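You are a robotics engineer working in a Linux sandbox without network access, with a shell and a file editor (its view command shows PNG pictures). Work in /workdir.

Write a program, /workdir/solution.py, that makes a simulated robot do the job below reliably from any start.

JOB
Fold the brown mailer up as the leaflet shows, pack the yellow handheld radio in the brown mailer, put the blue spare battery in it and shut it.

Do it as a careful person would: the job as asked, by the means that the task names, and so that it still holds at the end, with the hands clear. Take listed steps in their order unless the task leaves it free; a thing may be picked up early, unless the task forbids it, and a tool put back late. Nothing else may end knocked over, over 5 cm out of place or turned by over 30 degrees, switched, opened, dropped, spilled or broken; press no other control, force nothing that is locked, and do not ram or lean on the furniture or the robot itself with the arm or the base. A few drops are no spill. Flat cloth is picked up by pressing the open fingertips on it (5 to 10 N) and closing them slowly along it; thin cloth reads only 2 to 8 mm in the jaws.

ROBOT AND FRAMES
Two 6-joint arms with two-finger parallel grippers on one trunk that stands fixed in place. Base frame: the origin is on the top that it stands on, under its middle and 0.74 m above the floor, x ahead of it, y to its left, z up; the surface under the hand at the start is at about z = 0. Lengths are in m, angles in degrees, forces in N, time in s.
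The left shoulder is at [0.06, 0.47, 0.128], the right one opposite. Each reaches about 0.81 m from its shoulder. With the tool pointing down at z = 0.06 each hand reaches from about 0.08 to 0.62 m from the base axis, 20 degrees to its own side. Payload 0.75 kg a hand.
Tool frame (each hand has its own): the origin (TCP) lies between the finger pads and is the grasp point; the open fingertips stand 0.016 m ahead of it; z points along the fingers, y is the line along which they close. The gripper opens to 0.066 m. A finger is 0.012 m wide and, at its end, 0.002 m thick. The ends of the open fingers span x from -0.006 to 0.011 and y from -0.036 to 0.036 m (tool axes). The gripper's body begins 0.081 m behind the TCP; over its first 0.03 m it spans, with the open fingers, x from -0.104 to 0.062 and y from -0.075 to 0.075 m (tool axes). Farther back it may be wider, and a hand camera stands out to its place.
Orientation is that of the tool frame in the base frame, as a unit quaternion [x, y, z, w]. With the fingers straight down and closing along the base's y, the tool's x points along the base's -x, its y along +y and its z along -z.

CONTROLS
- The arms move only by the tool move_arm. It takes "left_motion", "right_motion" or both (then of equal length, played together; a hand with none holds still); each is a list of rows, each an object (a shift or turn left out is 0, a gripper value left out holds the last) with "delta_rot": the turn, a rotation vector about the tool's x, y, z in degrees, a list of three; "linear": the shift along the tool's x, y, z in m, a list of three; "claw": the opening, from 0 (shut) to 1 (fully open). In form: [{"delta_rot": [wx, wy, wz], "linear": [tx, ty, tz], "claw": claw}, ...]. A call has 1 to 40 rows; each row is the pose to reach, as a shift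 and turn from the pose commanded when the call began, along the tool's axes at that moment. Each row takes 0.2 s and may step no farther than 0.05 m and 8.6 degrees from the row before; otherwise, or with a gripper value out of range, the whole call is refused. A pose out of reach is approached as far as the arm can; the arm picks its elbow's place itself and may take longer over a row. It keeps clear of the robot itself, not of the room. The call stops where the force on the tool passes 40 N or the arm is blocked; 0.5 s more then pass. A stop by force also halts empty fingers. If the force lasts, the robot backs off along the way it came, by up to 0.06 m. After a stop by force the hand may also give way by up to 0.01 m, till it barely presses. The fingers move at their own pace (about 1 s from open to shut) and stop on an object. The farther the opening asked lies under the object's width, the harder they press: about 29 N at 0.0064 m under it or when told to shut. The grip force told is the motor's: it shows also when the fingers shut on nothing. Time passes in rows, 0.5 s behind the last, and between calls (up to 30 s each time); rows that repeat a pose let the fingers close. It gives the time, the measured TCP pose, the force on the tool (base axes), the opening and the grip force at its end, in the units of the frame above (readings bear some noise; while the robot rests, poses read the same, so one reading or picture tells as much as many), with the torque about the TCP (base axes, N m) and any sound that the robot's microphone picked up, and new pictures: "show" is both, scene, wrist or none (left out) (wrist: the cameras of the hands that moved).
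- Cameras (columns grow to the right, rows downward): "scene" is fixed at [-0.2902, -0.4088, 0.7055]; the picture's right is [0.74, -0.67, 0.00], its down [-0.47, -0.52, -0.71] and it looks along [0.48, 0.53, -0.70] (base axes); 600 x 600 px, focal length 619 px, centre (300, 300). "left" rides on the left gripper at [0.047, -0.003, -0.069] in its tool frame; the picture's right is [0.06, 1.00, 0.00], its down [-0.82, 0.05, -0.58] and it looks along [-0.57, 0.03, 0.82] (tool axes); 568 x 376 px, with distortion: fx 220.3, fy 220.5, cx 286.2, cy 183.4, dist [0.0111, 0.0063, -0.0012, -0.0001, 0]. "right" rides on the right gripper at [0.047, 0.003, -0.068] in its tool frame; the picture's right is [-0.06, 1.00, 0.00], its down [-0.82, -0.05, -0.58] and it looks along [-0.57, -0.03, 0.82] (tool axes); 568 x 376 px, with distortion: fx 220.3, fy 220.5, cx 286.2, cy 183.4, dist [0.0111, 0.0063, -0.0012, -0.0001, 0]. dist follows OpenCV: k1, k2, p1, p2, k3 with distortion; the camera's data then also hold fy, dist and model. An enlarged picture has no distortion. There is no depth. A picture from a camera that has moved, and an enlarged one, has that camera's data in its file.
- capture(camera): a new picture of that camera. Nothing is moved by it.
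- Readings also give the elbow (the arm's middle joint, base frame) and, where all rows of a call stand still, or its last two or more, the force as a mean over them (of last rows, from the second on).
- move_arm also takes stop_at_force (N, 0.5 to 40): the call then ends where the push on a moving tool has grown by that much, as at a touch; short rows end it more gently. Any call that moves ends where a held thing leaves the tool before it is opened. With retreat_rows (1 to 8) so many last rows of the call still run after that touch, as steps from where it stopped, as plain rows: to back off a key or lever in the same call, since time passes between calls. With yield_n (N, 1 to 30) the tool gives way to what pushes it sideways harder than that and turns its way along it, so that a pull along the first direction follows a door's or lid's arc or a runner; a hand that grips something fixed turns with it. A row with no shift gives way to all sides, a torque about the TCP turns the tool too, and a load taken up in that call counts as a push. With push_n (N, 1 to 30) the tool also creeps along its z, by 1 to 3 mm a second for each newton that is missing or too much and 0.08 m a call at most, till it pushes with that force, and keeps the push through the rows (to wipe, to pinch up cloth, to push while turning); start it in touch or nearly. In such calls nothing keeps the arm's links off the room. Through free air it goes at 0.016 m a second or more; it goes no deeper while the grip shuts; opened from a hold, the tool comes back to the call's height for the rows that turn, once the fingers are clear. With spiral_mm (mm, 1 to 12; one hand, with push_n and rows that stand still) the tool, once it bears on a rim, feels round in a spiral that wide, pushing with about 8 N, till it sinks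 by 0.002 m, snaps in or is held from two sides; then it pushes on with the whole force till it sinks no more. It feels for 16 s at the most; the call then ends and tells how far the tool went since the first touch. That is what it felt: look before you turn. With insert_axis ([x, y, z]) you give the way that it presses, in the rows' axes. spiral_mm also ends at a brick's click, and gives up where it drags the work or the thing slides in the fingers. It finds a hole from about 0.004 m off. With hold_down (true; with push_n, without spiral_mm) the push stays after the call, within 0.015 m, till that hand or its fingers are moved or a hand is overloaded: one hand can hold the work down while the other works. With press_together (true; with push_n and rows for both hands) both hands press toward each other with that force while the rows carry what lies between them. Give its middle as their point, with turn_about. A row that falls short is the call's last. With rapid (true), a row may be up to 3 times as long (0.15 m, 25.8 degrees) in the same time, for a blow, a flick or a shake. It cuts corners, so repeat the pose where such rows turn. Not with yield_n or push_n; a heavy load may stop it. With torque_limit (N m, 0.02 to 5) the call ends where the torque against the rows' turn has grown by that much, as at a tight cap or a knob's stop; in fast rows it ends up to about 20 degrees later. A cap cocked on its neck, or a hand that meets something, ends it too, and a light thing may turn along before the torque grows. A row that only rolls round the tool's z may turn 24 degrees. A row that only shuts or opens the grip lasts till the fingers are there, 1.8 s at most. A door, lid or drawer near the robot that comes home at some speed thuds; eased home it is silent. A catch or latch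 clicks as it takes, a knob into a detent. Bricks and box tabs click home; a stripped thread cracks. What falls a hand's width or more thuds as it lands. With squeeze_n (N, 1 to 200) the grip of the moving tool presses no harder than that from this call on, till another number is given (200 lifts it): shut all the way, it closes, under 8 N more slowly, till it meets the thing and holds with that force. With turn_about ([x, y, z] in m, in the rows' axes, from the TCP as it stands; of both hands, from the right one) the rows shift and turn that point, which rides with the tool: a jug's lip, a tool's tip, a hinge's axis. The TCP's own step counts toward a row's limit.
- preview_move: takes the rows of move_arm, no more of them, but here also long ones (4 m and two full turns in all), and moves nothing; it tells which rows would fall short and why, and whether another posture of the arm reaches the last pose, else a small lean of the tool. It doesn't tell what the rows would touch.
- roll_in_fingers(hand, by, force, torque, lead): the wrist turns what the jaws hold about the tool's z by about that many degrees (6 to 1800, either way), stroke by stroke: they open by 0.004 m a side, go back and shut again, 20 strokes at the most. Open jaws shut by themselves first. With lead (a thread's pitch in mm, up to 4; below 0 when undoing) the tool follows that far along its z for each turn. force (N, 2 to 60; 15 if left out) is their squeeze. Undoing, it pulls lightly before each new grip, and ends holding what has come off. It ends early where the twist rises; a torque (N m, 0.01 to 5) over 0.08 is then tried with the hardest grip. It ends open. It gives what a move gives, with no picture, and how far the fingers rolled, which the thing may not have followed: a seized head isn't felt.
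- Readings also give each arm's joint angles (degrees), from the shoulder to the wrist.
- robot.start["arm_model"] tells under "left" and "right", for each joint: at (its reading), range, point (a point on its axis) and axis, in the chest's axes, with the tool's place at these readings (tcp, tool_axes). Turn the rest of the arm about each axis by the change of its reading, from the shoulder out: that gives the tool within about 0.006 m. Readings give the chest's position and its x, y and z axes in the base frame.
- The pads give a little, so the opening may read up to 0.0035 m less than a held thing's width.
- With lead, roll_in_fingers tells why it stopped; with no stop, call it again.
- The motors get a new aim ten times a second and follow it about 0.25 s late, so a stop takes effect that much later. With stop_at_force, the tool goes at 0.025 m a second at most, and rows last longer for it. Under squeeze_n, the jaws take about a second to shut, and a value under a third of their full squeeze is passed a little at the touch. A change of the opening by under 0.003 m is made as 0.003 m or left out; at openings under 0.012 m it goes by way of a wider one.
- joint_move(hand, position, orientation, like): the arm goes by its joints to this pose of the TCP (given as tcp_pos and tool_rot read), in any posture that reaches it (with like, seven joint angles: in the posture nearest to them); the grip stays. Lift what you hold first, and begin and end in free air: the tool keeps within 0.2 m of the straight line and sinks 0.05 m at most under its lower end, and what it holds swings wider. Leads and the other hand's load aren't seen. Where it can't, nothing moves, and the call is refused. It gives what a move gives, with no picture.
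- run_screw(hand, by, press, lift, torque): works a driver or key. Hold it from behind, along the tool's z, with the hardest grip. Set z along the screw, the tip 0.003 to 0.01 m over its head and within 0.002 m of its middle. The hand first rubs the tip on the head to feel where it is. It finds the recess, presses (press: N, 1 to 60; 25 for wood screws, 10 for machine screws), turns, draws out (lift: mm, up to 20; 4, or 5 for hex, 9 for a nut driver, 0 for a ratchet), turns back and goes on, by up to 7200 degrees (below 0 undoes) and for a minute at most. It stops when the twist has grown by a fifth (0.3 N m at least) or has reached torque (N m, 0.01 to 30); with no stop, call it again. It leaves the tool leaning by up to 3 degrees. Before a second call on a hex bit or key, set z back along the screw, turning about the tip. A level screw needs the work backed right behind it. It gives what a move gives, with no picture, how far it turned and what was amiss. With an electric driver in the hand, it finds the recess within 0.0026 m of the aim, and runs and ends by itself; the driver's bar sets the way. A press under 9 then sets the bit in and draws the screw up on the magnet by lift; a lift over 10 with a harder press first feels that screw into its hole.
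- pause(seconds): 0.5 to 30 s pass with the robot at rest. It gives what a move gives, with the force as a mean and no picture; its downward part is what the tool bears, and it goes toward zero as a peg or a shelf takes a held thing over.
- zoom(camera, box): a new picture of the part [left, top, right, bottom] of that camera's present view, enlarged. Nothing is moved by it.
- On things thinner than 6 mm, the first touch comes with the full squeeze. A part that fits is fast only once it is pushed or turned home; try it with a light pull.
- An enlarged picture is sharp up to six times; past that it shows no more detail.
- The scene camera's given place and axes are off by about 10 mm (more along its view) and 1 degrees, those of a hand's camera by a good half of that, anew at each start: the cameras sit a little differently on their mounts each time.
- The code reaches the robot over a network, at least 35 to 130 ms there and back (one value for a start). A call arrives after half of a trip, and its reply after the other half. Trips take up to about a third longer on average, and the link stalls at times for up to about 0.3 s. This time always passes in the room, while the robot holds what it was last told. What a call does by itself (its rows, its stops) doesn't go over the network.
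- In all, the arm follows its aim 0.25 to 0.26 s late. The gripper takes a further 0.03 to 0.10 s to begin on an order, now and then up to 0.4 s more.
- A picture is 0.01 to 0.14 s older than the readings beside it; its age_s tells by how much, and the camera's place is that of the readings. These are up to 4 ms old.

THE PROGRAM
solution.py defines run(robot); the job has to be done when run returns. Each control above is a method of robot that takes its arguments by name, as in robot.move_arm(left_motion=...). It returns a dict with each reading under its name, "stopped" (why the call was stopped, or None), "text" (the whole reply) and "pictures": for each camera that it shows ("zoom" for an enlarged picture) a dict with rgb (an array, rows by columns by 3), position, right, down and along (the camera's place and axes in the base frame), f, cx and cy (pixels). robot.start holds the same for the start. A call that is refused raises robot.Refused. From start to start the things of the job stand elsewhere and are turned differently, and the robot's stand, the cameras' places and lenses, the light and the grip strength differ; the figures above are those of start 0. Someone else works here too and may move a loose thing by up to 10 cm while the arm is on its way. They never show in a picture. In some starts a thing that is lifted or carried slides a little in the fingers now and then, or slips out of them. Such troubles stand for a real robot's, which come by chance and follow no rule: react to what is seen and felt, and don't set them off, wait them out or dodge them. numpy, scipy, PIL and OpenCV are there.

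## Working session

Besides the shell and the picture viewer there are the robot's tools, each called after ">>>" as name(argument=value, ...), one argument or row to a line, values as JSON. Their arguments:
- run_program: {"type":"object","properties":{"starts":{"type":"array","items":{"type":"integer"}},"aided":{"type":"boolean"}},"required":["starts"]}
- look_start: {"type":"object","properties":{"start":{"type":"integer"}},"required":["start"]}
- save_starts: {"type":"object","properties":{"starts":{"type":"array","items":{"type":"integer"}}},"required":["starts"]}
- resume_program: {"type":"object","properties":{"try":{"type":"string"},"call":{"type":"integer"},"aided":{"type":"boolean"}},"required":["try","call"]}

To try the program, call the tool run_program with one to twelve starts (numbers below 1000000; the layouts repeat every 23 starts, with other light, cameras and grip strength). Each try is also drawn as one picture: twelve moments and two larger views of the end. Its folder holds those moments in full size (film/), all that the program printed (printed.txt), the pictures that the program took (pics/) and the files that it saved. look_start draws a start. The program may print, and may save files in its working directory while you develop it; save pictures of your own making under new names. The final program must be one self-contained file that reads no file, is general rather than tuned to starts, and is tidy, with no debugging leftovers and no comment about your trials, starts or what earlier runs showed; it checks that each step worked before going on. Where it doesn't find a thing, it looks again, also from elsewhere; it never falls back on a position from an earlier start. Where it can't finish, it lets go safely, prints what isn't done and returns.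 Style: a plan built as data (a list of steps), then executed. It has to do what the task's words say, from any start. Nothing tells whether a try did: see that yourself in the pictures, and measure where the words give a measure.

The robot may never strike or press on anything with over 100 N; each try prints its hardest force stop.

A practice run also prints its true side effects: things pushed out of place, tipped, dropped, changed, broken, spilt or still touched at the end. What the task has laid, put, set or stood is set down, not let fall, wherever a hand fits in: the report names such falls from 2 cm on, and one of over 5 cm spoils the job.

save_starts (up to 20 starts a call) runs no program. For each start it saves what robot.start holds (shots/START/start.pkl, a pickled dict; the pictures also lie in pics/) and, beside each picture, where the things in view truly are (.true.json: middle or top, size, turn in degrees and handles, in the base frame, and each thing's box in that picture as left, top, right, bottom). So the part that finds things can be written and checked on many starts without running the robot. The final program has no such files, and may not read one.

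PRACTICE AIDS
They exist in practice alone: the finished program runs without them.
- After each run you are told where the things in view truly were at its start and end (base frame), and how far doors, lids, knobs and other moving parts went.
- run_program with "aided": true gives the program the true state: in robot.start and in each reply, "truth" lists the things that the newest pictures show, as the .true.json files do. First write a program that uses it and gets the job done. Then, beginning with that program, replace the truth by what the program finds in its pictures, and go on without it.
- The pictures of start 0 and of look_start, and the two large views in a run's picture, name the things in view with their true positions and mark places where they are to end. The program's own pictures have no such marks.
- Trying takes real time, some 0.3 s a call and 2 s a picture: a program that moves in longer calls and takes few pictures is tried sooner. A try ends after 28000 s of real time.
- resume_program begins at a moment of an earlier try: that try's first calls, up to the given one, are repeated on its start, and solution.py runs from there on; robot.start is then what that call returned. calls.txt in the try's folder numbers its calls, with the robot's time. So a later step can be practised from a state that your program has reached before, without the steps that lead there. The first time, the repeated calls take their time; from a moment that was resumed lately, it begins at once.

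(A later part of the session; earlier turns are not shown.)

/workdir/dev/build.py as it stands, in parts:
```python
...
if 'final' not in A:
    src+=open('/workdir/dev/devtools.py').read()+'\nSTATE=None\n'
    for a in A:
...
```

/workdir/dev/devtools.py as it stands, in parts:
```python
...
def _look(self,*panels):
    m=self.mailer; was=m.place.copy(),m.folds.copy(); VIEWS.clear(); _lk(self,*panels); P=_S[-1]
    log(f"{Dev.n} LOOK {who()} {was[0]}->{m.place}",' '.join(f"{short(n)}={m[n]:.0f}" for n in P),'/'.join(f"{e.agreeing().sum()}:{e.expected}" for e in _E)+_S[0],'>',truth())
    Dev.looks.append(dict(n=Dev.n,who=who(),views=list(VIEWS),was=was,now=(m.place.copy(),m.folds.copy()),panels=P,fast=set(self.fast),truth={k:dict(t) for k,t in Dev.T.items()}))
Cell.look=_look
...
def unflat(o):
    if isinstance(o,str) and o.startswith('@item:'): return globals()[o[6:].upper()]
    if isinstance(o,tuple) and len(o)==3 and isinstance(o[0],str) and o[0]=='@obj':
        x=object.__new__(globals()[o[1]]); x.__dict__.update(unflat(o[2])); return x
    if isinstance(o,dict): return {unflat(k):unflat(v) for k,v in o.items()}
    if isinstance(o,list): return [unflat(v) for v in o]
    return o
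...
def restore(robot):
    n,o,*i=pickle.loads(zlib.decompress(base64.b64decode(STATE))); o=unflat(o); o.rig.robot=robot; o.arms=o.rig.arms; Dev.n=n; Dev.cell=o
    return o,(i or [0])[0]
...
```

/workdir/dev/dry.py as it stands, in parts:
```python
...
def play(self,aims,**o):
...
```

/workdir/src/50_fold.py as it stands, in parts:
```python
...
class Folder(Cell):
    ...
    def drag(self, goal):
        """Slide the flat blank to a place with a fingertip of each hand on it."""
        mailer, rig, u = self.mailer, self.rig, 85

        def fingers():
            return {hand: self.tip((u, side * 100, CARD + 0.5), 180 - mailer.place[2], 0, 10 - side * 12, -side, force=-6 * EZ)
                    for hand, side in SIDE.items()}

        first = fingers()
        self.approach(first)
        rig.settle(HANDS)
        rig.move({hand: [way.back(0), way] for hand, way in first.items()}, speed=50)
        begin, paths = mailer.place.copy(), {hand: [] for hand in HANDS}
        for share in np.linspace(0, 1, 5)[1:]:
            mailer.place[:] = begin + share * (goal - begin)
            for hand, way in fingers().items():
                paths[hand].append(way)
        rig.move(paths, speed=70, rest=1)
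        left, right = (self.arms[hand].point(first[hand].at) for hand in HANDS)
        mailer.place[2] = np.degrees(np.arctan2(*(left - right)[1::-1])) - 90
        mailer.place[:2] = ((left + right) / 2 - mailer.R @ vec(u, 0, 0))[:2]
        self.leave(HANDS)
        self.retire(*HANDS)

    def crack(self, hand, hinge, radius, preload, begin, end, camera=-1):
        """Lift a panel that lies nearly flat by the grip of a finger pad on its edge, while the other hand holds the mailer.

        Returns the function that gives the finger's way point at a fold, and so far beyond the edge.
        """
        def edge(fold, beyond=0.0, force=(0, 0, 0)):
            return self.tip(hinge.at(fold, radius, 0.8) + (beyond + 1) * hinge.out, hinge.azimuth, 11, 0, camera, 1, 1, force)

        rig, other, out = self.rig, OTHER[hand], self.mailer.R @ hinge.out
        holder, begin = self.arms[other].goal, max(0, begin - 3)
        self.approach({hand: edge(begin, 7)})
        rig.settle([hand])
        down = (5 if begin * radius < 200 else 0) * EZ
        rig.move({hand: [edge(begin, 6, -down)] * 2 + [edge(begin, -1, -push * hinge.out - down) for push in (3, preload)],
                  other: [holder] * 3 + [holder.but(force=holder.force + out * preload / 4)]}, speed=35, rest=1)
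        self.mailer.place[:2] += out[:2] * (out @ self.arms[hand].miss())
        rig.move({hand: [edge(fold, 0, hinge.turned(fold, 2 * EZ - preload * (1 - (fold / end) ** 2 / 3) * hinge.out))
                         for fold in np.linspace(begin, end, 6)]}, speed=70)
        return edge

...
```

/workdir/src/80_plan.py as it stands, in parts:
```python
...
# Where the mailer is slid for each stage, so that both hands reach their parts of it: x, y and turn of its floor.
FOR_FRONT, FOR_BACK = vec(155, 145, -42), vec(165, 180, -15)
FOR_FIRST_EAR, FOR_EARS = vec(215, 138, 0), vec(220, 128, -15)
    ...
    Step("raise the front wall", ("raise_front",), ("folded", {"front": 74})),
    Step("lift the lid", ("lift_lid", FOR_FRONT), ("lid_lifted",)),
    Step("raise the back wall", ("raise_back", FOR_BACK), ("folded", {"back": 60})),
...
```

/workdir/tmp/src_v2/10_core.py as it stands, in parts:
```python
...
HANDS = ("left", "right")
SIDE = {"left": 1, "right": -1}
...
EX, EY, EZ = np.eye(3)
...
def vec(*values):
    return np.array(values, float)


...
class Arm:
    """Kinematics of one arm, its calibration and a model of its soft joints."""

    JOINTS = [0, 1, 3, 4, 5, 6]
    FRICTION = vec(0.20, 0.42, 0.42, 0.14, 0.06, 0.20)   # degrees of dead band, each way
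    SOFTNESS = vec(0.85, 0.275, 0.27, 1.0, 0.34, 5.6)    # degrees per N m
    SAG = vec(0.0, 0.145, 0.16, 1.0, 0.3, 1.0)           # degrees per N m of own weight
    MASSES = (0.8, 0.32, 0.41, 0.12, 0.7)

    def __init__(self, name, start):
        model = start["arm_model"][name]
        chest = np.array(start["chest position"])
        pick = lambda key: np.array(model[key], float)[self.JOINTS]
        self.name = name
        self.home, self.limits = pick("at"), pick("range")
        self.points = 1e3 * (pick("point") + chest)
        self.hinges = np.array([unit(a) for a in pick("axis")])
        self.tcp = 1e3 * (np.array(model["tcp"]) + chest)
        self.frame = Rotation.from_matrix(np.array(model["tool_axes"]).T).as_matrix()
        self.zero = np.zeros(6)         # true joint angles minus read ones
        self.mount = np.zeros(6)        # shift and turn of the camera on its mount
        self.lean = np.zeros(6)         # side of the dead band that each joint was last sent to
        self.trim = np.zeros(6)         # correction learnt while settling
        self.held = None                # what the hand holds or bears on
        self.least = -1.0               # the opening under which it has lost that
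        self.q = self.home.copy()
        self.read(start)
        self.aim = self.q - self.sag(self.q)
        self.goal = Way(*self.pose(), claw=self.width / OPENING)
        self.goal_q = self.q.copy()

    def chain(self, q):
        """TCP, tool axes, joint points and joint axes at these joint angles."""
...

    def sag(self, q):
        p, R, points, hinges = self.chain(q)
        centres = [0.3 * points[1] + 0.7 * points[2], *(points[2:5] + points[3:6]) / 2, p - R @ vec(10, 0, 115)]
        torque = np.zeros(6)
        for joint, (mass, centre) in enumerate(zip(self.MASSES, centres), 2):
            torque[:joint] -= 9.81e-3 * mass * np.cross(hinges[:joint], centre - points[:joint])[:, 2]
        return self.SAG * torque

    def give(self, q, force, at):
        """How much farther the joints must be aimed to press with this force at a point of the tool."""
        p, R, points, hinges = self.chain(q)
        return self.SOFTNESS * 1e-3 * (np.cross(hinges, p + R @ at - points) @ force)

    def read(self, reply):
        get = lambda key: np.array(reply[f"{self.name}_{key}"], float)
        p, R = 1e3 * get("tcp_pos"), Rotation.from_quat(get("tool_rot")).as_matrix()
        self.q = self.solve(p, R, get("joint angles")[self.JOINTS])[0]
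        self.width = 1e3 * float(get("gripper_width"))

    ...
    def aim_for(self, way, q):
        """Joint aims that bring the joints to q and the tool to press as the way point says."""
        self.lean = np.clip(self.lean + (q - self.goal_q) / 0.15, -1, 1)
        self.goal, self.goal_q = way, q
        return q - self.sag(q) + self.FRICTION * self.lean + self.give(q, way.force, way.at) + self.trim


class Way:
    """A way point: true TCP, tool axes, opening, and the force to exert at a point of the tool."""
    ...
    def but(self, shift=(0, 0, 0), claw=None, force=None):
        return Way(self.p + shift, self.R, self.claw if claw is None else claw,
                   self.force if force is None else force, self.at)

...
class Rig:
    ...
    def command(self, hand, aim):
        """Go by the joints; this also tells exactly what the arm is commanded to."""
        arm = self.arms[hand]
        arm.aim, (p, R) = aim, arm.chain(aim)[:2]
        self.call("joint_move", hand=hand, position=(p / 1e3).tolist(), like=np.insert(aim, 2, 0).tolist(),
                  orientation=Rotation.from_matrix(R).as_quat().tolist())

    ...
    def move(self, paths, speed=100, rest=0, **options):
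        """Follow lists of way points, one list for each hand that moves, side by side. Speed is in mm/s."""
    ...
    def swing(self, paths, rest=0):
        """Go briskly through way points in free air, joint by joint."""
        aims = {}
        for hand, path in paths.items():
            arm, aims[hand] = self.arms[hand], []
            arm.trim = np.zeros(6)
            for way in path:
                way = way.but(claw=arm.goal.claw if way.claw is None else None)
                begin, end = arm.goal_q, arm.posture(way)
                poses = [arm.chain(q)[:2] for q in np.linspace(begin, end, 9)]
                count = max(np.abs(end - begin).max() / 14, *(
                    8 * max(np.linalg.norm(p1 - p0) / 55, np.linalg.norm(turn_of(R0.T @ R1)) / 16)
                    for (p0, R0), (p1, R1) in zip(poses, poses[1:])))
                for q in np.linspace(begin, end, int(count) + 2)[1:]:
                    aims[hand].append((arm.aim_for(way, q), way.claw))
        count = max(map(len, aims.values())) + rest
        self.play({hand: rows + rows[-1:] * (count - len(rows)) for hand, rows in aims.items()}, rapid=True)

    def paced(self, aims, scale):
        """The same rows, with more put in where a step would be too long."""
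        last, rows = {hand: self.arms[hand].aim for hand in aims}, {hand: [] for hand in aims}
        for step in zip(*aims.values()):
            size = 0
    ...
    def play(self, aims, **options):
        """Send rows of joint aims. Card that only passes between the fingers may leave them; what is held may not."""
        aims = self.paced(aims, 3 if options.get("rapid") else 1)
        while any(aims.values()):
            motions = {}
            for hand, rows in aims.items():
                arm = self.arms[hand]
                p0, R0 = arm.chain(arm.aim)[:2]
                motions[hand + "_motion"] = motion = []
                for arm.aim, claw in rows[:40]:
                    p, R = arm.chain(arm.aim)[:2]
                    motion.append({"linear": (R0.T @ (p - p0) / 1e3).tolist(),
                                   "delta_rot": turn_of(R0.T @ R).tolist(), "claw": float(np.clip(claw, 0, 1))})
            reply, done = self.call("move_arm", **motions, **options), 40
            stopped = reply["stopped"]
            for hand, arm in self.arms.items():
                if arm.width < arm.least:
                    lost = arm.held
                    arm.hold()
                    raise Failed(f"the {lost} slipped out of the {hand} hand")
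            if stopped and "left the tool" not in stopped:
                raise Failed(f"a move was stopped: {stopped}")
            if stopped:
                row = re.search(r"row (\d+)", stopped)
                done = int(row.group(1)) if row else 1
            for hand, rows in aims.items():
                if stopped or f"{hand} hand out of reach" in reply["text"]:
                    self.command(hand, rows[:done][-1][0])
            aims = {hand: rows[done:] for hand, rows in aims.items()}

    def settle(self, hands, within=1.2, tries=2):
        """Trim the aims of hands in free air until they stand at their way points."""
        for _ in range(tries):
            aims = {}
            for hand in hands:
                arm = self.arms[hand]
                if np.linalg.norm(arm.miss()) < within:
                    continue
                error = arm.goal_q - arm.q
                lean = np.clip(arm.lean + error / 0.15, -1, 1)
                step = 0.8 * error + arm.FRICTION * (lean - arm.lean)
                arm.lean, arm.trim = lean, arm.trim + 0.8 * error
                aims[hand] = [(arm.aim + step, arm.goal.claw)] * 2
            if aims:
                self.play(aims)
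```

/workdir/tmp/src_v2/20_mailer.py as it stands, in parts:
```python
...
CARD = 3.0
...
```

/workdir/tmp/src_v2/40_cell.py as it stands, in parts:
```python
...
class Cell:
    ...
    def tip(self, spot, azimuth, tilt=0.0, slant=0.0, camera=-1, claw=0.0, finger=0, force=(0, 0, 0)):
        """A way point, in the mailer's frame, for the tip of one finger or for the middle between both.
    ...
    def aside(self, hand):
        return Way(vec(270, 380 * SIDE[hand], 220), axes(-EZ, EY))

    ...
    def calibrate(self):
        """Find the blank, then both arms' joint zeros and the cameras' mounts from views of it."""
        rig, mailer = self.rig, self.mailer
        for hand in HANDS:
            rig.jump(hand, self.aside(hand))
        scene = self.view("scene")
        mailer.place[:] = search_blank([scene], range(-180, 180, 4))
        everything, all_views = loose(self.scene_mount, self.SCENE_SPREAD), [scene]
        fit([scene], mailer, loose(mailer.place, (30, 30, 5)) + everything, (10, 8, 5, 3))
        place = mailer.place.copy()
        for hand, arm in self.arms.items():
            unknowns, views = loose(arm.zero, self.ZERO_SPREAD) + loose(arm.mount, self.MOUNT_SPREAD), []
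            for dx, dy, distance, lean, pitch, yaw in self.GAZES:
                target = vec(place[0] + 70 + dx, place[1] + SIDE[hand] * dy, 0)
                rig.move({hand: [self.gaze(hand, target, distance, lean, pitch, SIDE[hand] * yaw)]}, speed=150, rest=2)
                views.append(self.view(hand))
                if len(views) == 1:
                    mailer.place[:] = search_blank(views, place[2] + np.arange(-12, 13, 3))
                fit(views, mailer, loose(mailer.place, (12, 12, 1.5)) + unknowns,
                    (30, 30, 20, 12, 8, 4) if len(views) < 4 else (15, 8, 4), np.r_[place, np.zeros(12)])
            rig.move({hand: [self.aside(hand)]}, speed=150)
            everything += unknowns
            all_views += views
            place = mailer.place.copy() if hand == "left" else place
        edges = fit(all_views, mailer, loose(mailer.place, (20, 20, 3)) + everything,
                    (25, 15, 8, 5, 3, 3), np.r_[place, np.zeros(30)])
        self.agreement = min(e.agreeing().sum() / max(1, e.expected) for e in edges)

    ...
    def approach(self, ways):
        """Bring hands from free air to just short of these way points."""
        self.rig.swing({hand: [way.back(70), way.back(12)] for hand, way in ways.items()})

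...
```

```bash
cd /workdir && for d in runs/053_start{0,2,8,11,18,21} runs/052_start{0,21}; do echo "--- $d"; sed -n '/^== 1 /,/^== 3 /p' $d/log.txt | grep -v 'withdraw\|retire\|recover\|leave\|release\|lean_front' | cut -c1-190 | head -24; done
```

```text
--- runs/053_start0
== 1 lay the blank ready call 29 t 56 > 
30 approach<drag~ l[84,100,16]e[-1,0,0]F[1,0,2]w0 r[88,-104,16]e[1,0,2]F[1,-4,1]w0 > 
33 drag l[85,101,4]e[0,1,0]F[1,0,10]w0 r[85,-99,7]e[0,1,4]F[5,-9,16]w0 > mai[139,148,2,-33,0]
34 drag l[82,103,4]e[-3,3,0]F[-9,1,11]w0 r[84,-97,8]e[-1,3,4]F[2,-1,12]w0 > mai[156,150,2,-40,0]
39 LOOK placed [155. 147. -41.]->[152. 149. -40.] front=1 back=-0 lid=1 337:496/328:417/415:517 > 
== 2 raise the front wall call 39 t 70 > 
40 bear_down<scoop_front~ r[41,-11,19]e[-1,-2,3]F[3,-6,1]w0 > 
41 bear_down<scoop_front r[37,-4,5]e[1,1,1]F[3,-6,8]w0 > 
42 bear_down<scoop_front r[37,-4,4]e[1,1,0]F[2,-4,15]w0 > 
43 approach<crack~ l[-129,23,12]e[0,1,0]F[0,0,2]w66 > 
44 crack<scoop_front l[-119,24,1]e[0,2,1]F[-19,6,11]w66 r[37,-4,4]e[1,1,0]F[6,-1,15]w0 > 
45 crack<scoop_front l[-99,24,42]e[7,2,1]F[-1,-1,-2]w66 > front=7
46 scoop_front<raise_front l[-132,22,33]e[1,0,0]F[3,-3,-1]w66 r[38,-4,5]e[1,1,0]F[3,-1,16]w0 > 
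48 LOOK scoop_front<raise_front [152. 150. -40.]->[152. 152. -40.] front=5 back=1 lid=-1 110:236/250:516 > 
49 scoop_front<raise_front l[-62,24,24]e[-1,-1,0]F[-5,2,0]w20 > mai[158,151,2,-41,0] front=72
52 raise_front~ r[262,-40,82]e[2,0,2]F[1,-6,0]w66 > 
57 LOOK run<_run_code [152. 152. -40.]->[154. 153. -40.] front=95 back=-1 lid=1 154:280/316:409 > 
== 3 lift the lid call 57 t 102 > 
--- runs/053_start2
== 1 lay the blank ready call 29 t 54 > 
30 approach<drag~ l[84,100,15]e[-1,-1,0]F[0,0,2]w0 r[82,-104,18]e[-1,0,4]F[-6,-4,0]w0 > 
32 drag l[85,103,4]e[0,3,0]F[1,1,10]w0 r[87,-100,7]e[2,0,3]F[-6,-6,14]w0 > 
33 drag l[82,107,4]e[-3,7,0]F[-5,4,9]w0 r[94,-89,7]e[9,11,4]F[1,5,8]w0 > mai[149,141,2,-27,0]
38 LOOK placed [160. 145. -39.]->[155. 134. -28.] front=0 back=-1 lid=0 324:483/334:427/393:517 > 
== 2 raise the front wall call 38 t 68 > 
39 bear_down<scoop_front~ r[40,-11,19]e[-2,-2,2]F[2,-6,0]w0 > 
40 bear_down<scoop_front r[38,-5,5]e[2,0,1]F[1,-5,8]w0 > 
41 bear_down<scoop_front r[38,-5,4]e[2,0,0]F[2,-7,16]w0 > 
42 approach<crack~ l[-131,23,12]e[-2,1,-1]F[0,0,2]w66 > 
45 crack<scoop_front l[-118,25,0]e[1,3,-1]F[-16,5,0]w66 r[39,-5,4]e[3,0,0]F[7,-6,17]w0 > mai[150,140,2,-28,0]
46 crack<scoop_front l[-96,24,43]e[11,2,2]F[0,0,-2]w66 > front=9
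47 scoop_front<raise_front l[-134,22,36]e[0,0,3]F[2,-4,-1]w66 r[39,-4,4]e[4,1,-1]F[3,-4,17]w0 > 
49 LOOK scoop_front<raise_front [155. 134. -28.]->[159. 134. -29.] front=7 back=-2 lid=2 126:237/279:516 > 
50 scoop_front<raise_front l[-63,23,28]e[-3,-2,3]F[-7,3,1]w21 > front=79
53 raise_front~ r[260,-42,81]e[0,-2,1]F[-1,-8,-2]w66 > 
58 LOOK run<_run_code [159. 134. -29.]->[160. 135. -30.] front=97 back=-0 lid=0 155:301/370:551 > 
== 3 lift the lid call 58 t 101 > 
--- runs/053_start8
== 1 lay the blank ready call 29 t 54 > 
30 approach<drag~ l[84,99,12]e[-1,-1,-3]F[1,-1,2]w0 r[83,-106,17]e[0,-1,3]F[-3,-4,0]w0 > 
33 drag l[86,100,4]e[1,0,1]F[1,0,5]w0 r[86,-99,7]e[1,1,4]F[-4,-8,16]w0 > mai[143,60,2,16,0]
34 drag l[83,101,3]e[-2,1,-1]F[-6,0,1]w0 r[99,-89,8]e[14,11,4]F[8,-4,13]w0 > mai[137,135,2,-22,0]
39 LOOK placed [159. 140. -37.]->[144. 123. -21.] front=-0 back=-1 lid=1 363:497/301:399/302:517 OUTLINE+30032 > 
## Trouble with the step 'lay the blank ready': it is not seen to have worked.
53 LOOK placed [144. 123. -21.]->[144. 123. -21.] front=-0 back=-1 lid=1 354:483/330:443/304:517 > 
54 approach<drag~ l[84,101,15]e[-1,1,0]F[1,1,2]w0 r[87,-103,16]e[0,1,1]F[0,-5,1]w0 > 
57 drag l[87,100,4]e[2,0,1]F[0,1,15]w0 r[85,-101,7]e[0,-1,4]F[1,-5,12]w0 > 
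58 drag l[83,105,4]e[-2,5,1]F[-9,3,12]w0 r[97,-95,7]e[12,5,4]F[8,-4,12]w0 > mai[153,141,2,-34,0]
63 LOOK placed [158. 141. -38.]->[154. 141. -36.] front=0 back=-1 lid=1 354:505/318:399/315:517 > 
== 2 raise the front wall call 63 t 96 > 
64 bear_down<scoop_front~ r[44,-10,18]e[2,-1,1]F[2,-6,1]w0 > 
65 bear_down<scoop_front r[37,-4,5]e[1,1,1]F[4,-7,9]w0 > mai[152,144,2,-36,0]
66 bear_down<scoop_front r[37,-4,5]e[1,1,0]F[3,-3,15]w0 > 
67 approach<crack~ l[-127,21,15]e[2,-1,2]F[0,-1,0]w66 > 
70 crack<scoop_front l[-127,24,1]e[-8,2,0]F[-26,6,24]w66 r[37,-4,5]e[1,1,0]F[7,-5,15]w0 > 
71 crack<scoop_front l[-102,25,40]e[5,3,-1]F[-1,0,-3]w66 > 
72 scoop_front<raise_front l[-135,23,32]e[-1,1,-1]F[3,-2,0]w66 r[45,-4,5]e[1,1,0]F[3,0,15]w0 > 
74 LOOK scoop_front<raise_front [148. 146. -36.]->[155. 143. -37.] front=-0 back=1 lid=-2 136:267/198:516 > 
## Trouble with the step 'raise the front wall': the front wall still lies flat.
88 LOOK run<_run_code [155. 135. -37.]->[155. 136. -37.] front=-0 back=-1 lid=1 351:505/320:403/297:517 > 
89 bear_down<scoop_front~ r[39,-13,18]e[-4,-4,2]F[1,-5,1]w0 > 
90 bear_down<scoop_front r[36,-5,5]e[0,0,2]F[4,-6,10]w0 > mai[153,139,2,-36,0]
--- runs/053_start11
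== 1 lay the blank ready call 29 t 54 > 
30 approach<drag~ l[86,101,17]e[1,0,2]F[2,0,2]w0 r[88,-104,16]e[1,-1,1]F[1,-6,1]w0 > 
33 drag l[85,100,5]e[0,0,1]F[0,0,15]w0 r[85,-100,7]e[0,0,4]F[4,-10,18]w0 > mai[159,111,2,-32,0]
34 drag l[87,101,5]e[2,1,1]F[4,0,7]w0 r[94,-95,7]e[9,5,4]F[9,-8,15]w0 > mai[159,144,2,-38,0]
39 LOOK placed [159. 141. -40.]->[159. 141. -39.] front=0 back=-0 lid=0 329:496/349:434/367:517 > 
== 2 raise the front wall call 39 t 68 > 
40 bear_down<scoop_front~ r[42,-10,20]e[0,-1,3]F[2,-6,1]w0 > 
41 bear_down<scoop_front r[37,-6,5]e[1,-1,1]F[3,-8,10]w0 > 
42 bear_down<scoop_front r[37,-6,5]e[1,-1,0]F[4,-6,15]w0 > 
43 approach<crack~ l[-129,22,13]e[0,0,1]F[0,-1,2]w66 > 
44 crack<scoop_front l[-120,23,1]e[-2,1,0]F[-18,4,9]w66 r[37,-5,5]e[1,0,0]F[7,-6,17]w0 > 
45 crack<scoop_front l[-99,24,41]e[7,2,0]F[0,0,-3]w66 > mai[159,146,2,-39,0] front=7
46 scoop_front<raise_front l[-132,22,34]e[2,0,0]F[4,-2,0]w66 r[39,-4,4]e[1,1,-1]F[3,-2,16]w0 > 
48 LOOK scoop_front<raise_front [157. 142. -39.]->[160. 143. -40.] front=7 back=1 lid=-1 106:242/358:517 > 
49 scoop_front<raise_front l[-63,25,24]e[-2,0,0]F[-7,2,1]w21 > front=73
52 raise_front~ r[262,-39,82]e[2,1,2]F[0,-7,0]w66 > 
57 LOOK run<_run_code [160. 143. -40.]->[161. 142. -40.] front=90 back=-0 lid=0 152:300/350:548 > 
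== 3 lift the lid call 57 t 100 > 
--- runs/053_start18
== 1 lay the blank ready call 30 t 55 > 
31 approach<drag~ l[87,101,12]e[2,1,-4]F[1,-1,1]w0 r[100,-113,17]e[15,-8,3]F[-2,-5,0]w0 > 
34 drag l[84,101,5]e[-1,1,1]F[0,3,18]w0 r[86,-102,7]e[1,-2,3]F[-3,-9,13]w0 > 
35 drag l[82,105,4]e[-3,5,1]F[-9,4,12]w0 r[97,-93,7]e[12,7,3]F[2,5,8]w0 > mai[146,143,2,-33,0]
40 LOOK placed [158. 142. -38.]->[155. 141. -34.] front=-0 back=-0 lid=1 334:494/360:445/347:517 > 
== 2 raise the front wall call 40 t 71 > 
41 bear_down<scoop_front~ r[57,-8,21]e[15,1,4]F[2,-6,1]w0 > 
42 bear_down<scoop_front r[53,-2,4]e[17,3,1]F[5,-8,10]w0 > mai[145,145,2,-34,0]
43 bear_down<scoop_front r[53,-2,4]e[17,3,0]F[3,-4,16]w0 > 
44 approach<crack~ l[-127,24,14]e[2,2,2]F[0,-1,2]w66 > 
47 crack<scoop_front l[-122,24,1]e[-3,2,0]F[-18,5,15]w66 r[53,-2,4]e[17,3,0]F[6,-6,16]w0 > 
48 crack<scoop_front l[-115,24,35]e[-8,2,-5]F[-13,1,-2]w66 > back=8 mai[146,144,9,-34,8] front=8
49 scoop_front<raise_front l[-133,20,32]e[0,-2,-1]F[3,-3,0]w66 r[56,-2,4]e[17,3,0]F[3,-6,17]w0 > back=0 mai[145,145,2,-34,0] front=0
51 LOOK scoop_front<raise_front [153. 143. -34.]->[155. 144. -34.] front=-2 back=1 lid=-1 99:246/350:517 > 
## Trouble with the step 'raise the front wall': the front wall still lies flat.
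65 LOOK run<_run_code [157. 137. -34.]->[157. 137. -34.] front=-0 back=-1 lid=1 330:496/341:429/353:517 > 
66 bear_down<scoop_front~ r[43,-11,19]e[1,-2,2]F[3,-6,1]w0 > 
67 bear_down<scoop_front r[38,-5,4]e[2,0,1]F[3,-6,8]w0 > 
68 bear_down<scoop_front r[38,-5,4]e[2,0,0]F[2,-1,17]w0 > 
69 approach<crack~ l[-129,23,14]e[0,1,2]F[1,0,3]w66 > 
72 crack<scoop_front l[-121,21,1]e[-2,-1,0]F[-17,4,7]w66 r[38,-5,4]e[2,0,0]F[7,-9,18]w0 > 
73 crack<scoop_front l[-98,24,42]e[9,2,1]F[-1,0,-2]w66 > mai[149,141,2,-35,0] front=9
74 scoop_front<raise_front l[-132,20,34]e[2,-2,1]F[2,-3,0]w66 r[41,-4,4]e[3,1,0]F[5,-8,17]w0 > 
76 LOOK scoop_front<raise_front [155. 139. -34.]->[159. 140. -35.] front=6 back=1 lid=-1 102:246/350:517 > 
--- runs/053_start21
== 1 lay the blank ready call 29 t 55 > 
30 approach<drag~ l[85,98,15]e[0,-2,0]F[0,-2,2]w0 r[86,-104,16]e[0,0,1]F[-2,-4,0]w0 > 
33 drag l[85,101,4]e[0,1,1]F[1,-1,12]w0 r[85,-101,6]e[0,-1,3]F[-1,-7,14]w0 > mai[154,101,2,-4,0]
34 drag l[81,105,4]e[-4,5,1]F[-9,3,13]w0 r[100,-92,5]e[15,8,2]F[8,-5,13]w0 > mai[163,133,2,-29,0]
39 LOOK placed [158. 140. -37.]->[157. 132. -31.] front=-2 back=-1 lid=2 298:492/303:398/383:517 > 
== 2 raise the front wall call 39 t 70 > 
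40 bear_down<scoop_front~ r[39,-10,19]e[-3,-1,3]F[0,-6,0]w0 > 
41 bear_down<scoop_front r[37,-6,3]e[1,-1,0]F[2,-7,7]w0 > 
42 bear_down<scoop_front r[37,-6,3]e[1,-1,0]F[2,-4,17]w0 > 
43 approach<crack~ l[-129,21,13]e[0,-1,1]F[1,-1,2]w66 > 
45 crack<scoop_front l[-120,25,1]e[-1,3,0]F[-17,4,9]w66 r[37,-5,3]e[1,0,-1]F[5,-5,16]w0 > mai[162,135,2,-30,0]
46 crack<scoop_front l[-98,27,39]e[9,5,-2]F[1,0,-3]w66 > mai[165,134,2,-32,0] front=8
47 scoop_front<raise_front l[-133,22,33]e[1,0,0]F[2,-3,0]w66 r[39,-5,2]e[2,0,-1]F[4,-6,17]w0 > 
49 LOOK scoop_front<raise_front [157. 132. -31.]->[160. 131. -32.] front=7 back=-0 lid=0 109:237/265:516 > 
50 scoop_front<raise_front l[-64,26,23]e[-3,1,-2]F[-7,3,0]w21 > front=73
53 raise_front~ r[264,-41,81]e[4,-1,1]F[0,-7,0]w66 > 
58 LOOK run<_run_code [160. 131. -32.]->[161. 131. -32.] front=95 back=-1 lid=1 140:268/308:428 > 
== 3 lift the lid call 58 t 103 > 
--- runs/052_start0
== 1 lay the blank ready call 29 t 56 > 
30 approach<drag~ l[84,101,16]e[0,0,0]F[0,0,2]w0 r[87,-104,17]e[0,-1,2]F[1,-4,0]w0 > 
31 drag l[84,100,4]e[-1,0,0]F[0,1,11]w0 r[86,-99,7]e[1,1,4]F[3,-10,14]w0 > 
32 drag l[82,101,4]e[-3,1,0]F[-10,2,10]w0 r[86,-98,8]e[1,2,4]F[0,1,9]w0 > mai[154,146,2,-39,0]
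37 LOOK placed [154. 146. -41.]->[151. 146. -39.] front=1 back=-0 lid=1 354:499/324:411/413:517 > 
== 2 raise the front wall call 37 t 68 > 
38 bear_down<scoop_front~ r[41,-10,19]e[-1,0,3]F[3,-5,0]w0 > 
39 bear_down<scoop_front r[36,-3,5]e[0,2,1]F[4,-5,10]w0 > 
40 bear_down<scoop_front r[36,-3,4]e[0,2,0]F[3,-4,17]w0 > 
41 approach<crack~ l[-129,23,12]e[0,1,0]F[0,-1,2]w66 > 
42 crack<scoop_front l[-119,23,1]e[1,1,1]F[-16,4,8]w66 r[36,-3,4]e[0,2,0]F[5,-1,17]w0 > 
43 crack<scoop_front l[-99,24,41]e[8,2,0]F[0,0,-2]w66 > mai[157,146,2,-40,0] front=6
44 scoop_front<raise_front l[-133,23,34]e[1,1,1]F[1,-2,0]w66 r[35,-3,4]e[0,2,0]F[2,-2,16]w0 > 
46 LOOK scoop_front<raise_front [151. 145. -39.]->[152. 148. -40.] front=5 back=1 lid=-1 108:236/288:516 > 
47 scoop_front<raise_front l[-62,24,25]e[-2,-1,0]F[-6,2,0]w21 > front=71
50 raise_front~ r[260,-41,84]e[0,-1,4]F[0,-6,1]w66 > 
55 LOOK run<_run_code [152. 148. -40.]->[153. 149. -40.] front=95 back=-1 lid=1 155:280/314:413 > 
== 3 lift the lid call 55 t 100 > 
--- runs/052_start21
== 1 lay the blank ready call 29 t 54 > 
30 approach<drag~ l[86,99,15]e[1,-1,0]F[1,-2,2]w0 r[86,-105,16]e[0,0,1]F[-2,-5,0]w0 > 
31 drag l[85,99,4]e[0,-1,1]F[0,2,14]w0 r[85,-99,6]e[0,1,3]F[-1,-9,13]w0 > 
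32 drag l[83,102,5]e[-2,2,1]F[-9,0,12]w0 r[96,-93,6]e[11,7,2]F[7,-4,10]w0 > mai[161,131,2,-30,0]
37 LOOK placed [157. 141. -38.]->[156. 129. -32.] front=-2 back=-1 lid=2 320:495/299:391/385:517 > 
== 2 raise the front wall call 37 t 66 > 
38 bear_down<scoop_front~ r[43,-9,21]e[0,0,5]F[1,-5,1]w0 > 
39 bear_down<scoop_front r[38,-4,3]e[2,1,-1]F[1,-2,6]w0 > 
40 bear_down<scoop_front r[38,-4,3]e[2,1,0]F[2,-1,19]w0 > 
41 approach<crack~ l[-130,22,14]e[-1,0,2]F[0,0,2]w66 > 
44 crack<scoop_front l[-119,22,1]e[0,0,0]F[-17,6,4]w66 r[39,-4,2]e[3,1,-1]F[6,-5,18]w0 > 
45 crack<scoop_front l[-97,25,42]e[10,3,1]F[0,0,-2]w66 > mai[163,132,2,-32,0] front=9
46 scoop_front<raise_front l[-131,20,35]e[3,-2,1]F[2,-4,-1]w66 r[40,-3,3]e[4,2,0]F[3,-6,19]w0 > 
48 LOOK scoop_front<raise_front [156. 129. -32.]->[159. 130. -33.] front=8 back=-1 lid=0 104:237/263:516 > 
49 scoop_front<raise_front l[-62,23,25]e[-2,-2,0]F[-8,3,2]w21 > front=77
52 raise_front~ r[262,-41,84]e[2,-1,4]F[0,-6,-1]w66 > 
57 LOOK run<_run_code [159. 130. -33.]->[162. 128. -33.] front=95 back=-1 lid=1 160:275/305:427 > 
== 3 lift the lid call 57 t 100 > 
```

```bash
cd /workdir && head -8 runs/053_start18/log.txt | cut -c1-330; sed -n 24,31p runs/053_start18/calls.txt | cut -c1-200; grep -h '!!' runs/05[23]*/log.txt | cut -c1-200 | sed 's/^ *!! [0-9]*//' | sed 's/[0-9.]\+/N/g' | sort | uniq -c | sort -rn | head -20
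```

```text
== 0 find the blank call 0 t 0 > 
4 calibrate l[46,78,220]e[-1,0,1]F[1,0,1]w66 > bat[229,-187,19,179,0] mai[105,148,2,2,0] rad[232,-287,21,-174,0]
6 calibrate l[28,107,144]e[0,0,3]F[1,-2,2]w66 > 
8 calibrate l[28,96,128]e[2,0,1]F[1,-2,1]w66 > 
10 calibrate l[-8,96,88]e[1,0,-1]F[0,3,-1]w66 > 
12 calibrate l[138,131,82]e[1,-2,0]F[-4,0,0]w66 > 
14 calibrate l[-30,104,69]e[1,-1,-2]F[3,1,0]w66 > 
16 calibrate l[166,230,201]e[2,0,-3]F[-3,0,-3]w66 > 
24 42.5 s capture
25 46.4 s move_arm
26 46.4 s capture
27 49.5 s move_arm
28 50.4 s joint_move
29 50.5 s capture
30 54.9 s move_arm
31 61.7 s move_arm
      8  ["right hand out of reach, approached as far as the arm can: row N (row N: the arm would meet the robot's body; short by N m and N degrees)"]
      5  ['stopped in row N (left hand): the force on the tool passed its limit at N N (the readings are from after the stop); the commanded pose is now the mea']
      3  ['stopped in row N (right hand): the force on the tool passed its limit at N N (the readings are from after the stop); the commanded pose is now the me']
      2  ['heard: click, click']
      2  ["stopped (right hand): the arm was blocked (hand on the robot's body); the commanded pose is now the measured one"]
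```

```bash
cd /workdir && cp -r src tmp/src_v3 && python3 - <<'E'
import re
def sub(f,a,b,n=1):
    s=open(f).read(); assert s.count(a)>=1,(f,a); open(f,'w').write(s.replace(a,b) if n==0 else s.replace(a,b,n))
f='src/10_core.py'
sub(f,'''    FRICTION = vec(0.20, 0.42, 0.42, 0.14, 0.06, 0.20)   # degrees of dead band, each way
''','''    FRICTION = vec(0.26, 0.17, 0.24, 0.14, 0.2, 0.27)    # degrees of dead band, each way
    BINDING = vec(0.0, 0.075, 0.075, 0.0, 0.0, 0.0)      # more of it per N m that the joint bears
''')
sub(f,'''        self.trim = np.zeros(6)         # correction learnt while settling
''','''        self.slack = self.FRICTION      # half the width of that band
        self.trim = np.zeros(6)         # correction learnt while settling
        self.adrift = False             # whether the robot's command may differ from the aim
''')
sub(f,'''    def sag(self, q):
        p, R, points, hinges = self.chain(q)
''','''    def weight(self, q):
        """The torques of the arm's own weight."""
        p, R, points, hinges = self.chain(q)
''')
sub(f,'''        return self.SAG * torque

    def give(self, q, force, at):
        """How much farther the joints must be aimed to press with this force at a point of the tool."""
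        p, R, points, hinges = self.chain(q)
        return self.SOFTNESS * 1e-3 * (np.cross(hinges, p + R @ at - points) @ force)
''','''        return torque

    def sag(self, q):
        return self.SAG * self.weight(q)

    def effort(self, q, force, at):
        """The torques that press with this force at a point of the tool."""
        p, R, points, hinges = self.chain(q)
        return 1e-3 * (np.cross(hinges, p + R @ at - points) @ force)
''')
sub(f,'''        self.goal, self.goal_q = way, q
        return q - self.sag(q) + self.FRICTION * self.lean + self.give(q, way.force, way.at) + self.trim
''','''        self.goal, self.goal_q = way, q
        weight, effort = self.weight(q), self.effort(q, way.force, way.at)
        self.slack = self.FRICTION + self.BINDING * np.abs(effort - weight)
        return q - self.SAG * weight + self.SOFTNESS * effort + self.slack * self.lean + self.trim
''')
sub(f,"arm.FRICTION * (lean - arm.lean)","arm.slack * (lean - arm.lean)")
sub(f,'''        self.play({hand: rows + rows[-1:] * (count - len(rows)) for hand, rows in aims.items()}, rapid=True)
''','''        self.play({hand: rows + rows[-1:] * (count - len(rows)) for hand, rows in aims.items()}, rapid=True)
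        for hand in paths:
            if self.arms[hand].adrift:
                self.command(hand, self.arms[hand].aim)
                self.arms[hand].adrift = False
''')
sub(f,'''                if stopped or f"{hand} hand out of reach" in reply["text"]:
                    self.command(hand, rows[:done][-1][0])
''','''                self.arms[hand].adrift |= "push_n" in options or f"{hand} hand out of reach" in reply["text"]
                if stopped:
                    self.command(hand, rows[:done][-1][0])
''')
f='src/40_cell.py'
sub(f,"target = vec(place[0] + 70 + dx,","target = vec(max(place[0], 130) + 70 + dx,")
sub(f,'''            rig.move({hand: [self.aside(hand)]}, speed=150)
            everything''','''            rig.swing({hand: [self.aside(hand)]})
            everything''')
f='src/50_fold.py'
s=open(f).read(); a=s.index('        def fingers():'); b=s.index('        left, right = (self.arms[hand].point')
s=s[:a]+'''        def fingers():
            return {hand: self.tip((u, side * 100, CARD + 3), 180 - mailer.place[2], 0, 10 - side * 12, -side)
                    for hand, side in SIDE.items()}

        first = fingers()
        self.approach(first)
        rig.settle(HANDS)
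        rig.move({hand: [way] for hand, way in first.items()}, speed=50)
        begin, paths = mailer.place.copy(), {hand: [way] * 5 for hand, way in first.items()}
        for share in np.linspace(0, 1, 5)[1:]:
            mailer.place[:] = begin + share * (goal - begin)
            for hand, way in fingers().items():
                step = way.p - paths[hand][-1].p
                paths[hand].append(way.but(force=4 * step / (np.linalg.norm(step) + 2)))
        rig.move(paths, speed=70, rest=1, push_n=5)
'''+s[b:]
open(f,'w').write(s)
sub(f,"down = (5 if begin * radius < 200 else 0) * EZ","down = (3 if begin * radius < 200 else 0) * EZ")
f='src/80_plan.py'
sub(f,"FOR_FRONT, FOR_BACK = vec(155, 145, -42), vec(165, 180, -15)","FOR_FRONT, FOR_LID, FOR_BACK = vec(145, 150, -26), vec(155, 145, -42), vec(165, 180, -15)")
sub(f,'("lift_lid", FOR_FRONT)','("lift_lid", FOR_LID)')
f='dev/devtools.py'
sub(f,"o=unflat(o); o.rig.robot=robot; o.arms=o.rig.arms;","o=unflat(o); o.rig.robot=robot; o.arms=o.rig.arms; [a.__dict__.setdefault(k,v) for a in o.arms.values() for k,v in (('adrift',False),('slack',Arm.FRICTION))];")
sub(f,"fast=set(self.fast),truth","fast=set(self.fast),held={h:a.held for h,a in self.arms.items()},truth")
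E
python3 dev/build.py runs/052_start0/ck_1.pkl stop=5 && python3 dev/dry.py | cut -c1-220
```

```text
resume: try 052_start0 call 29
== 1 lay the blank ready call 29 t 0 > 
== 2 raise the front wall call 29 t 9 > 
##   32s lean_front raise_front 13 {hands: 14, l.table: 9, l.rail/back: 6}
== 3 lift the lid call 30 t 38 > 
##   43s release hold_floor 8 {l.finger/front: 2}
== 4 raise the back wall call 30 t 58 > 
##   71s release hold_floor 8 {l.finger/front: 2}
##   79s hold_lid raise_back 14 {r.leaflet: 11, r.mount/tuck: 6, r.cam/Rwing: 7, r.finger/lid: -1, r.finger/Rwing: -1, r.finger/tuck: -1}
##   82s steer_back raise_back 11 {r.mount/tuck: 5, r.cam/Rwing: 6, r.finger/Rwing: -1, r.finger/tuck: -1, l.rail/lid: 3}
##   83s steer_back raise_back 4 {r.mount/tuck: 6, r.cam/Rwing: 7, r.finger/Rwing: -1, r.finger/tuck: -1}
##   85s release take 6 {r.mount/tuck: 6, r.cam/Rwing: 7, r.finger/Rwing: -1, r.finger/tuck: -1}
##   87s take hold_front 4 {r.mount/tuck: 6, r.cam/Rwing: 7, r.finger/Rwing: -1, r.finger/tuck: -1}
##   88s take hold_front 2 {r.mount/tuck: 6, r.cam/Rwing: 7, r.finger/Rwing: -1, r.finger/tuck: -1}
##   91s take hold_front 12 {r.mount/tuck: 6, r.cam/Rwing: 7, r.finger/Rwing: -1, r.finger/tuck: -1}
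##   92s lean_front hold_front 2 {r.mount/tuck: 6, r.cam/Rwing: 7, r.finger/Rwing: -1, r.finger/tuck: -1}
##   94s steer_back raise_back 11 {r.mount/tuck: 0, r.cam/Rwing: 3, r.finger/Rwing: -1, r.finger/tuck: -1}
##   101s steer_back raise_back 7 {r.mount/tuck: 6, r.finger/Rwing: -1, r.finger/tuck: -1, r.cam/Rwing: 7}
##   104s release raise_back 8 {r.mount/tuck: 6, r.cam/Rwing: 7, r.finger/lid: -1, r.finger/Rwing: -1, r.finger/tuck: -1}
== 5 fold the right front ear in call 31 t 105 > 
## LEFT 16
## time 105
```

```bash
cd /workdir && OMP_NUM_THREADS=1 python3 dev/veval.py 052 053 | cut -c1-170
```

```text
052_start18 85 run<_run_code [-1.  0. -0.] {'front': -34} 154:278/264:414 
052_start18 117 run<_run_code [-0. -0. -0.] {'front': -20} 105:264/283:508 
052_start18 184 run<_run_code [-1.  1. -1.] {'front': -15} 86:220/226:498 
052_start18 264 run<_run_code [-0.  2.  0.] {'left outer': -39} 129:227/130:367 
052_start18 333 run<_run_code [-0. -0.  0.] {'lid': 18} 115:293/129:379 
052_start3 134 run<_run_code [-1.  1.  0.] {'front': -21} 97:216/246:503 
052_start3 204 take<stand_back [ 1.  0. -0.] {'lid': 28} 112:168/200:254/365:533 
052_start3 230 locked [-1. -0.  0.] {'right inner': 27} 242:401/248:392/339:486 
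052_start3 240 recover [-0.  1.  0.] {'right inner': 26} 257:398/225:370/364:499 
052_start3 269 recover [ 0.  1. -0.] {'right outer': 46, 'right spine': 49} 167:349/198:389/295:491 
052_start3 298 recover [ 0. -0.  0.] {'right outer': 49, 'right spine': 49} 195:375/203:398/288:493 
053_start3 44 recover [-17. -43.  53.] {'back': 41, 'lid': -56} 29:375/18:378/25:519 
053_start3 48 placed [-11. -13.  27.] {'back': 59, 'lid': -100} 17:397/34:421/59:560 
053_start3 63 recover [37.  0.  0.] {'lid': -14} 50:355/25:374/55:519 
053_start3 67 placed [36.  2. -0.] {'lid': -10} 54:515/40:404/62:517 
053_start3 77 placed [ 0. 21. -0.] {'back': 12, 'lid': -20} 82:504/42:434/66:518 
053_start3 87 recover [ 1. 20.  1.] {} 27:369/34:374/60:515 
053_start3 91 placed [ 0. 21.  0.] {'back': 9, 'lid': -16} 73:517/41:420/65:518 
053_start3 101 placed [-13.  22.  -0.] {'back': 11, 'lid': -19} 70:517/58:427/64:517 
053_start3 112 scoop_front<raise_fron [-11.  14.  -2.] {'back': 9, 'lid': -21} 26:212/59:517 
053_start3 123 recover [-13.  19.  -0.] {'back': 9, 'lid': -17} 37:377/42:379/59:517 
053_start3 127 run<_run_code [-14.  20.  -0.] {'back': 10, 'lid': -17} 72:516/64:426/64:517 
053_start3 142 recover [-13.  20.   0.] {'back': 10, 'lid': -18} 43:381/41:380/58:517 
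053_start3 146 run<_run_code [-12.  21.   0.] {'back': 11, 'lid': -19} 64:517/61:424/73:517 
053_start3 161 recover [-13.  20.   0.] {'lid': -17} 41:378/44:381/63:518 
053_start3 165 run<_run_code [-13.  20.  -0.] {'lid': -15} 72:515/59:425/65:519 
26 bad of 189 mean time 0.87
```

```bash
cd /workdir && grep -n '^264 \|^333 ' runs/052_start18/log.txt | cut -c1-260; sed -n '/^== 11 /,/^== 13 /p' runs/052_start18/log.txt | cut -c1-210; sed -n '/^== 10 /,/^## Tr/p' runs/052_start3/log.txt | cut -c1-210
```

```text
208:264 LOOK run<_run_code [222.  13.  12.]->[222.  14.  13.] lid=-48 Louter=32 Ltop=11 127:227/130:367 > 
269:333 LOOK run<_run_code [187.   4.  -1.]->[186.   1.  -0.] lid=-30 tuck=37 114:293/128:379 > 
== 11 lift the left side call 245 t 396 > 
246 take<hold_side~ r[-1,-88,138]e[-1,0,3]F[0,-10,-3]w33 > 
249 LOOK take<hold_side [214. 138. -12.]->[213. 138. -12.] lid=-49 184:315/84:146/287:452 > 
250 take<hold_side r[0,-90,85]e[0,-2,0]F[0,6,1]w33 > 
251 take<hold_side r[0,-88,38]e[0,0,3]F[1,0,4]w9 > mai[203,137,2,-12,0]
252 hold_side<lift_side r[0,-88,38]e[0,0,3]F[0,4,15]w9 > 
253 slide<lift_side r[-1,-81,38]e[-1,6,3]F[3,7,10]w9 > mai[211,21,3,12,1]
254 retire<lift_side~ l[31,169,168]e[-4,0,-2]F[0,4,-2]w66 > 
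256 LOOK lift_side [225.  15.  12.]->[221.  18.  12.] lid=-49 116:341/168:367 > 
257 approach<crack~ l[0,236,13]e[0,0,1]F[0,0,2]w66 > 
258 crack<lift_side l[-1,221,3]e[-1,-5,2]F[-2,10,1]w66 r[1,-89,38]e[-2,2,3]F[0,-1,10]w9 > mai[211,15,2,13,0] Louter=3
259 crack<lift_side l[-1,201,53]e[-1,-1,-1]F[-1,6,1]w66 > mai[212,13,2,13,0] Linner=15 Louter=5 Ltop=30
260 lift_side l[0,220,4]e[0,0,-1]F[-1,6,0]w66 > Linner=1 Louter=0 Ltop=10
261 lift_side l[0,103,120]e[0,2,-2]F[-1,6,-2]w66 > Linner=8 Louter=71 Ltop=22
262 lift_side l[0,211,126]e[0,0,1]F[0,-3,1]w66 > Linner=2 Ltop=11
264 LOOK run<_run_code [222.  13.  12.]->[222.  14.  13.] lid=-48 Louter=32 Ltop=11 127:227/130:367 > 
== 12 roll the left side over and lock it call 264 t 423 > 
265 hold_side<roll_side r[0,-87,38]e[0,1,3]F[1,2,12]w9 > 
266 roll_side<lock_side l[2,222,51]e[2,0,0]F[0,-1,2]w0 > Louter=31
267 roll_side<lock_side l[-1,84,83]e[-1,2,-2]F[0,7,1]w0 > Lbe=90 Lfe=90 Linner=4 Louter=90 Ltop=19
268 roll_side<lock_side l[-1,78,78]e[-1,1,-3]F[-1,0,6]w27 > Linner=10 Ltop=45
269 roll_side<lock_side l[-1,74,69]e[-1,3,-7]F[-1,4,5]w32 > Ltop=86
270 roll_side<lock_side l[0,68,62]e[0,3,-6]F[0,5,5]w35 > Linner=12 Ltop=99
271 roll_side<lock_side l[3,55,35]e[3,3,-2]F[0,3,2]w43 > Linner=43
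272 roll_side<lock_side l[2,61,14]e[2,-1,2]F[0,3,2]w32 > Linner=61
273 roll_side<lock_side l[3,85,14]e[3,-2,4]F[1,-7,4]w8 > Linner=111 Ltop=70
   !! 274 ['heard: click, click']
274 roll_side<lock_side l[3,86,12]e[3,-2,7]F[1,-1,26]w8 > Linner=98 Ltop=82
275 roll_side<lock_side l[2,89,96]e[2,1,1]F[0,0,-2]w27 > Linner=96
276 release<retire r[0,-89,116]e[0,-1,-4]F[-1,0,-2]w23 > 
277 retire<roll_side~ r[-33,-145,169]e[0,1,-1]F[4,4,2]w66 > 
278 lock_side~ l[3,85,81]e[3,-1,3]F[0,-1,2]w53 > 
280 lock_side l[-1,86,69]e[-1,0,0]F[0,0,22]w53 > Linner=94 Ltop=86
281 lock_side l[-3,88,92]e[-3,3,-3]F[0,0,-2]w53 > mai[212,15,2,13,0]
282 retire<lock_side~ l[38,168,171]e[-1,-1,1]F[-1,-3,2]w66 > 
285 LOOK locked [222.  14.  13.]->[221.  13.  14.] lid=-50 Louter=90 Ltop=85 Linner=95 133:318/185:315/140:364 > 
== 13 fold the left wing in call 285 t 455 > back=91 bat[229,-187,19,179,0] mai[212,15,2,13,0] front=89 Lbe=90 Lfe=90 Linner=93 Louter=90 Ltop=86 lid=-50 Rbe=90 Rfe=90 Rinner=95 Router=90 Rtop=84 tuck=1 rad[232
== 10 roll the right side over and lock it call 200 t 331 > 
201 take<stand_back~ l[48,87,133]e[-1,-1,0]F[-2,2,-1]w30 > 
204 LOOK take<stand_back [218. 138. -11.]->[218. 137. -11.] front=80 back=66 lid=-22 Lbe=80 115:174/196:255/363:533 OUTLINE+1208 > 
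205 take<stand_back l[48,89,84]e[2,2,-1]F[1,-1,2]w30 > 
206 take<stand_back l[39,88,34]e[3,1,-1]F[2,0,6]w2 > mai[219,141,2,-11,0] Lbe=91
207 stand_back<roll_side l[31,89,30]e[2,1,0]F[4,-3,2]w2 > back=82
208 roll_side<lock_side r[-2,-222,53]e[-2,0,2]F[0,-1,1]w0 > Lbe=89
209 roll_side<lock_side r[1,-80,87]e[1,1,2]F[0,-6,2]w0 > mai[215,144,2,-12,0] Lbe=92 Rbe=90 Rinner=23 Router=90 Rtop=5
210 stand_back<roll_side l[25,89,26]e[2,1,1]F[3,-1,6]w2 > back=92
211 roll_side<lock_side r[-1,-74,84]e[-1,2,3]F[1,5,7]w28 > Rinner=38 Rtop=14
212 roll_side<lock_side r[-1,-70,72]e[-1,1,-3]F[0,-5,8]w32 > Rinner=35 Router=88 Rtop=61
213 roll_side<lock_side r[0,-65,64]e[0,-1,-4]F[1,-5,7]w36 > Rinner=46 Rtop=74
214 roll_side<lock_side r[1,-53,37]e[1,-1,1]F[0,-5,2]w43 > Rfe=92 Rinner=72
215 roll_side<lock_side r[1,-62,16]e[1,0,4]F[0,-6,1]w32 > Rfe=89 Rinner=90
216 roll_side<lock_side r[1,-84,14]e[1,4,4]F[2,9,2]w8 > Rinner=111 Router=90 Rtop=69
217 roll_side<lock_side r[1,-85,5]e[1,2,0]F[1,1,18]w9 > mai[213,141,2,-11,0] Lbe=90 Rinner=107 Rtop=73
218 roll_side<lock_side r[1,-85,91]e[1,2,-4]F[0,1,-2]w26 > mai[216,137,2,-9,0] Lbe=88 Rbe=87 Rinner=62 Router=52 Rtop=41
219 release<retire l[4,88,107]e[0,1,-1]F[0,2,-2]w23 > back=73 Lbe=86
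220 retire<roll_side~ l[-30,147,171]e[-1,-1,1]F[2,-1,0]w66 > 
221 lock_side~ r[1,-86,77]e[1,0,-1]F[1,5,1]w52 > Rinner=70 Router=48 Rtop=44
224 lock_side r[0,-84,74]e[0,2,5]F[0,6,21]w52 > Rbe=89 Rinner=73 Router=50
225 lock_side r[0,-84,74]e[0,2,5]F[0,-5,25]w52 > Rbe=91 Rtop=42
226 lock_side r[0,-86,93]e[0,0,-2]F[0,2,-2]w52 > Rbe=87 Rinner=62
227 retire<lock_side~ r[33,-158,167]e[2,0,-3]F[1,6,1]w66 > 
230 LOOK locked [218. 137. -11.]->[214. 135.  -9.] front=80 back=72 lid=-50 Router=50 Rtop=40 Rinner=89 238:401/243:392/335:485 OUTLINE+6331 > 
## Trouble with the step 'roll the right side over and lock it': it is not seen to have worked.
```

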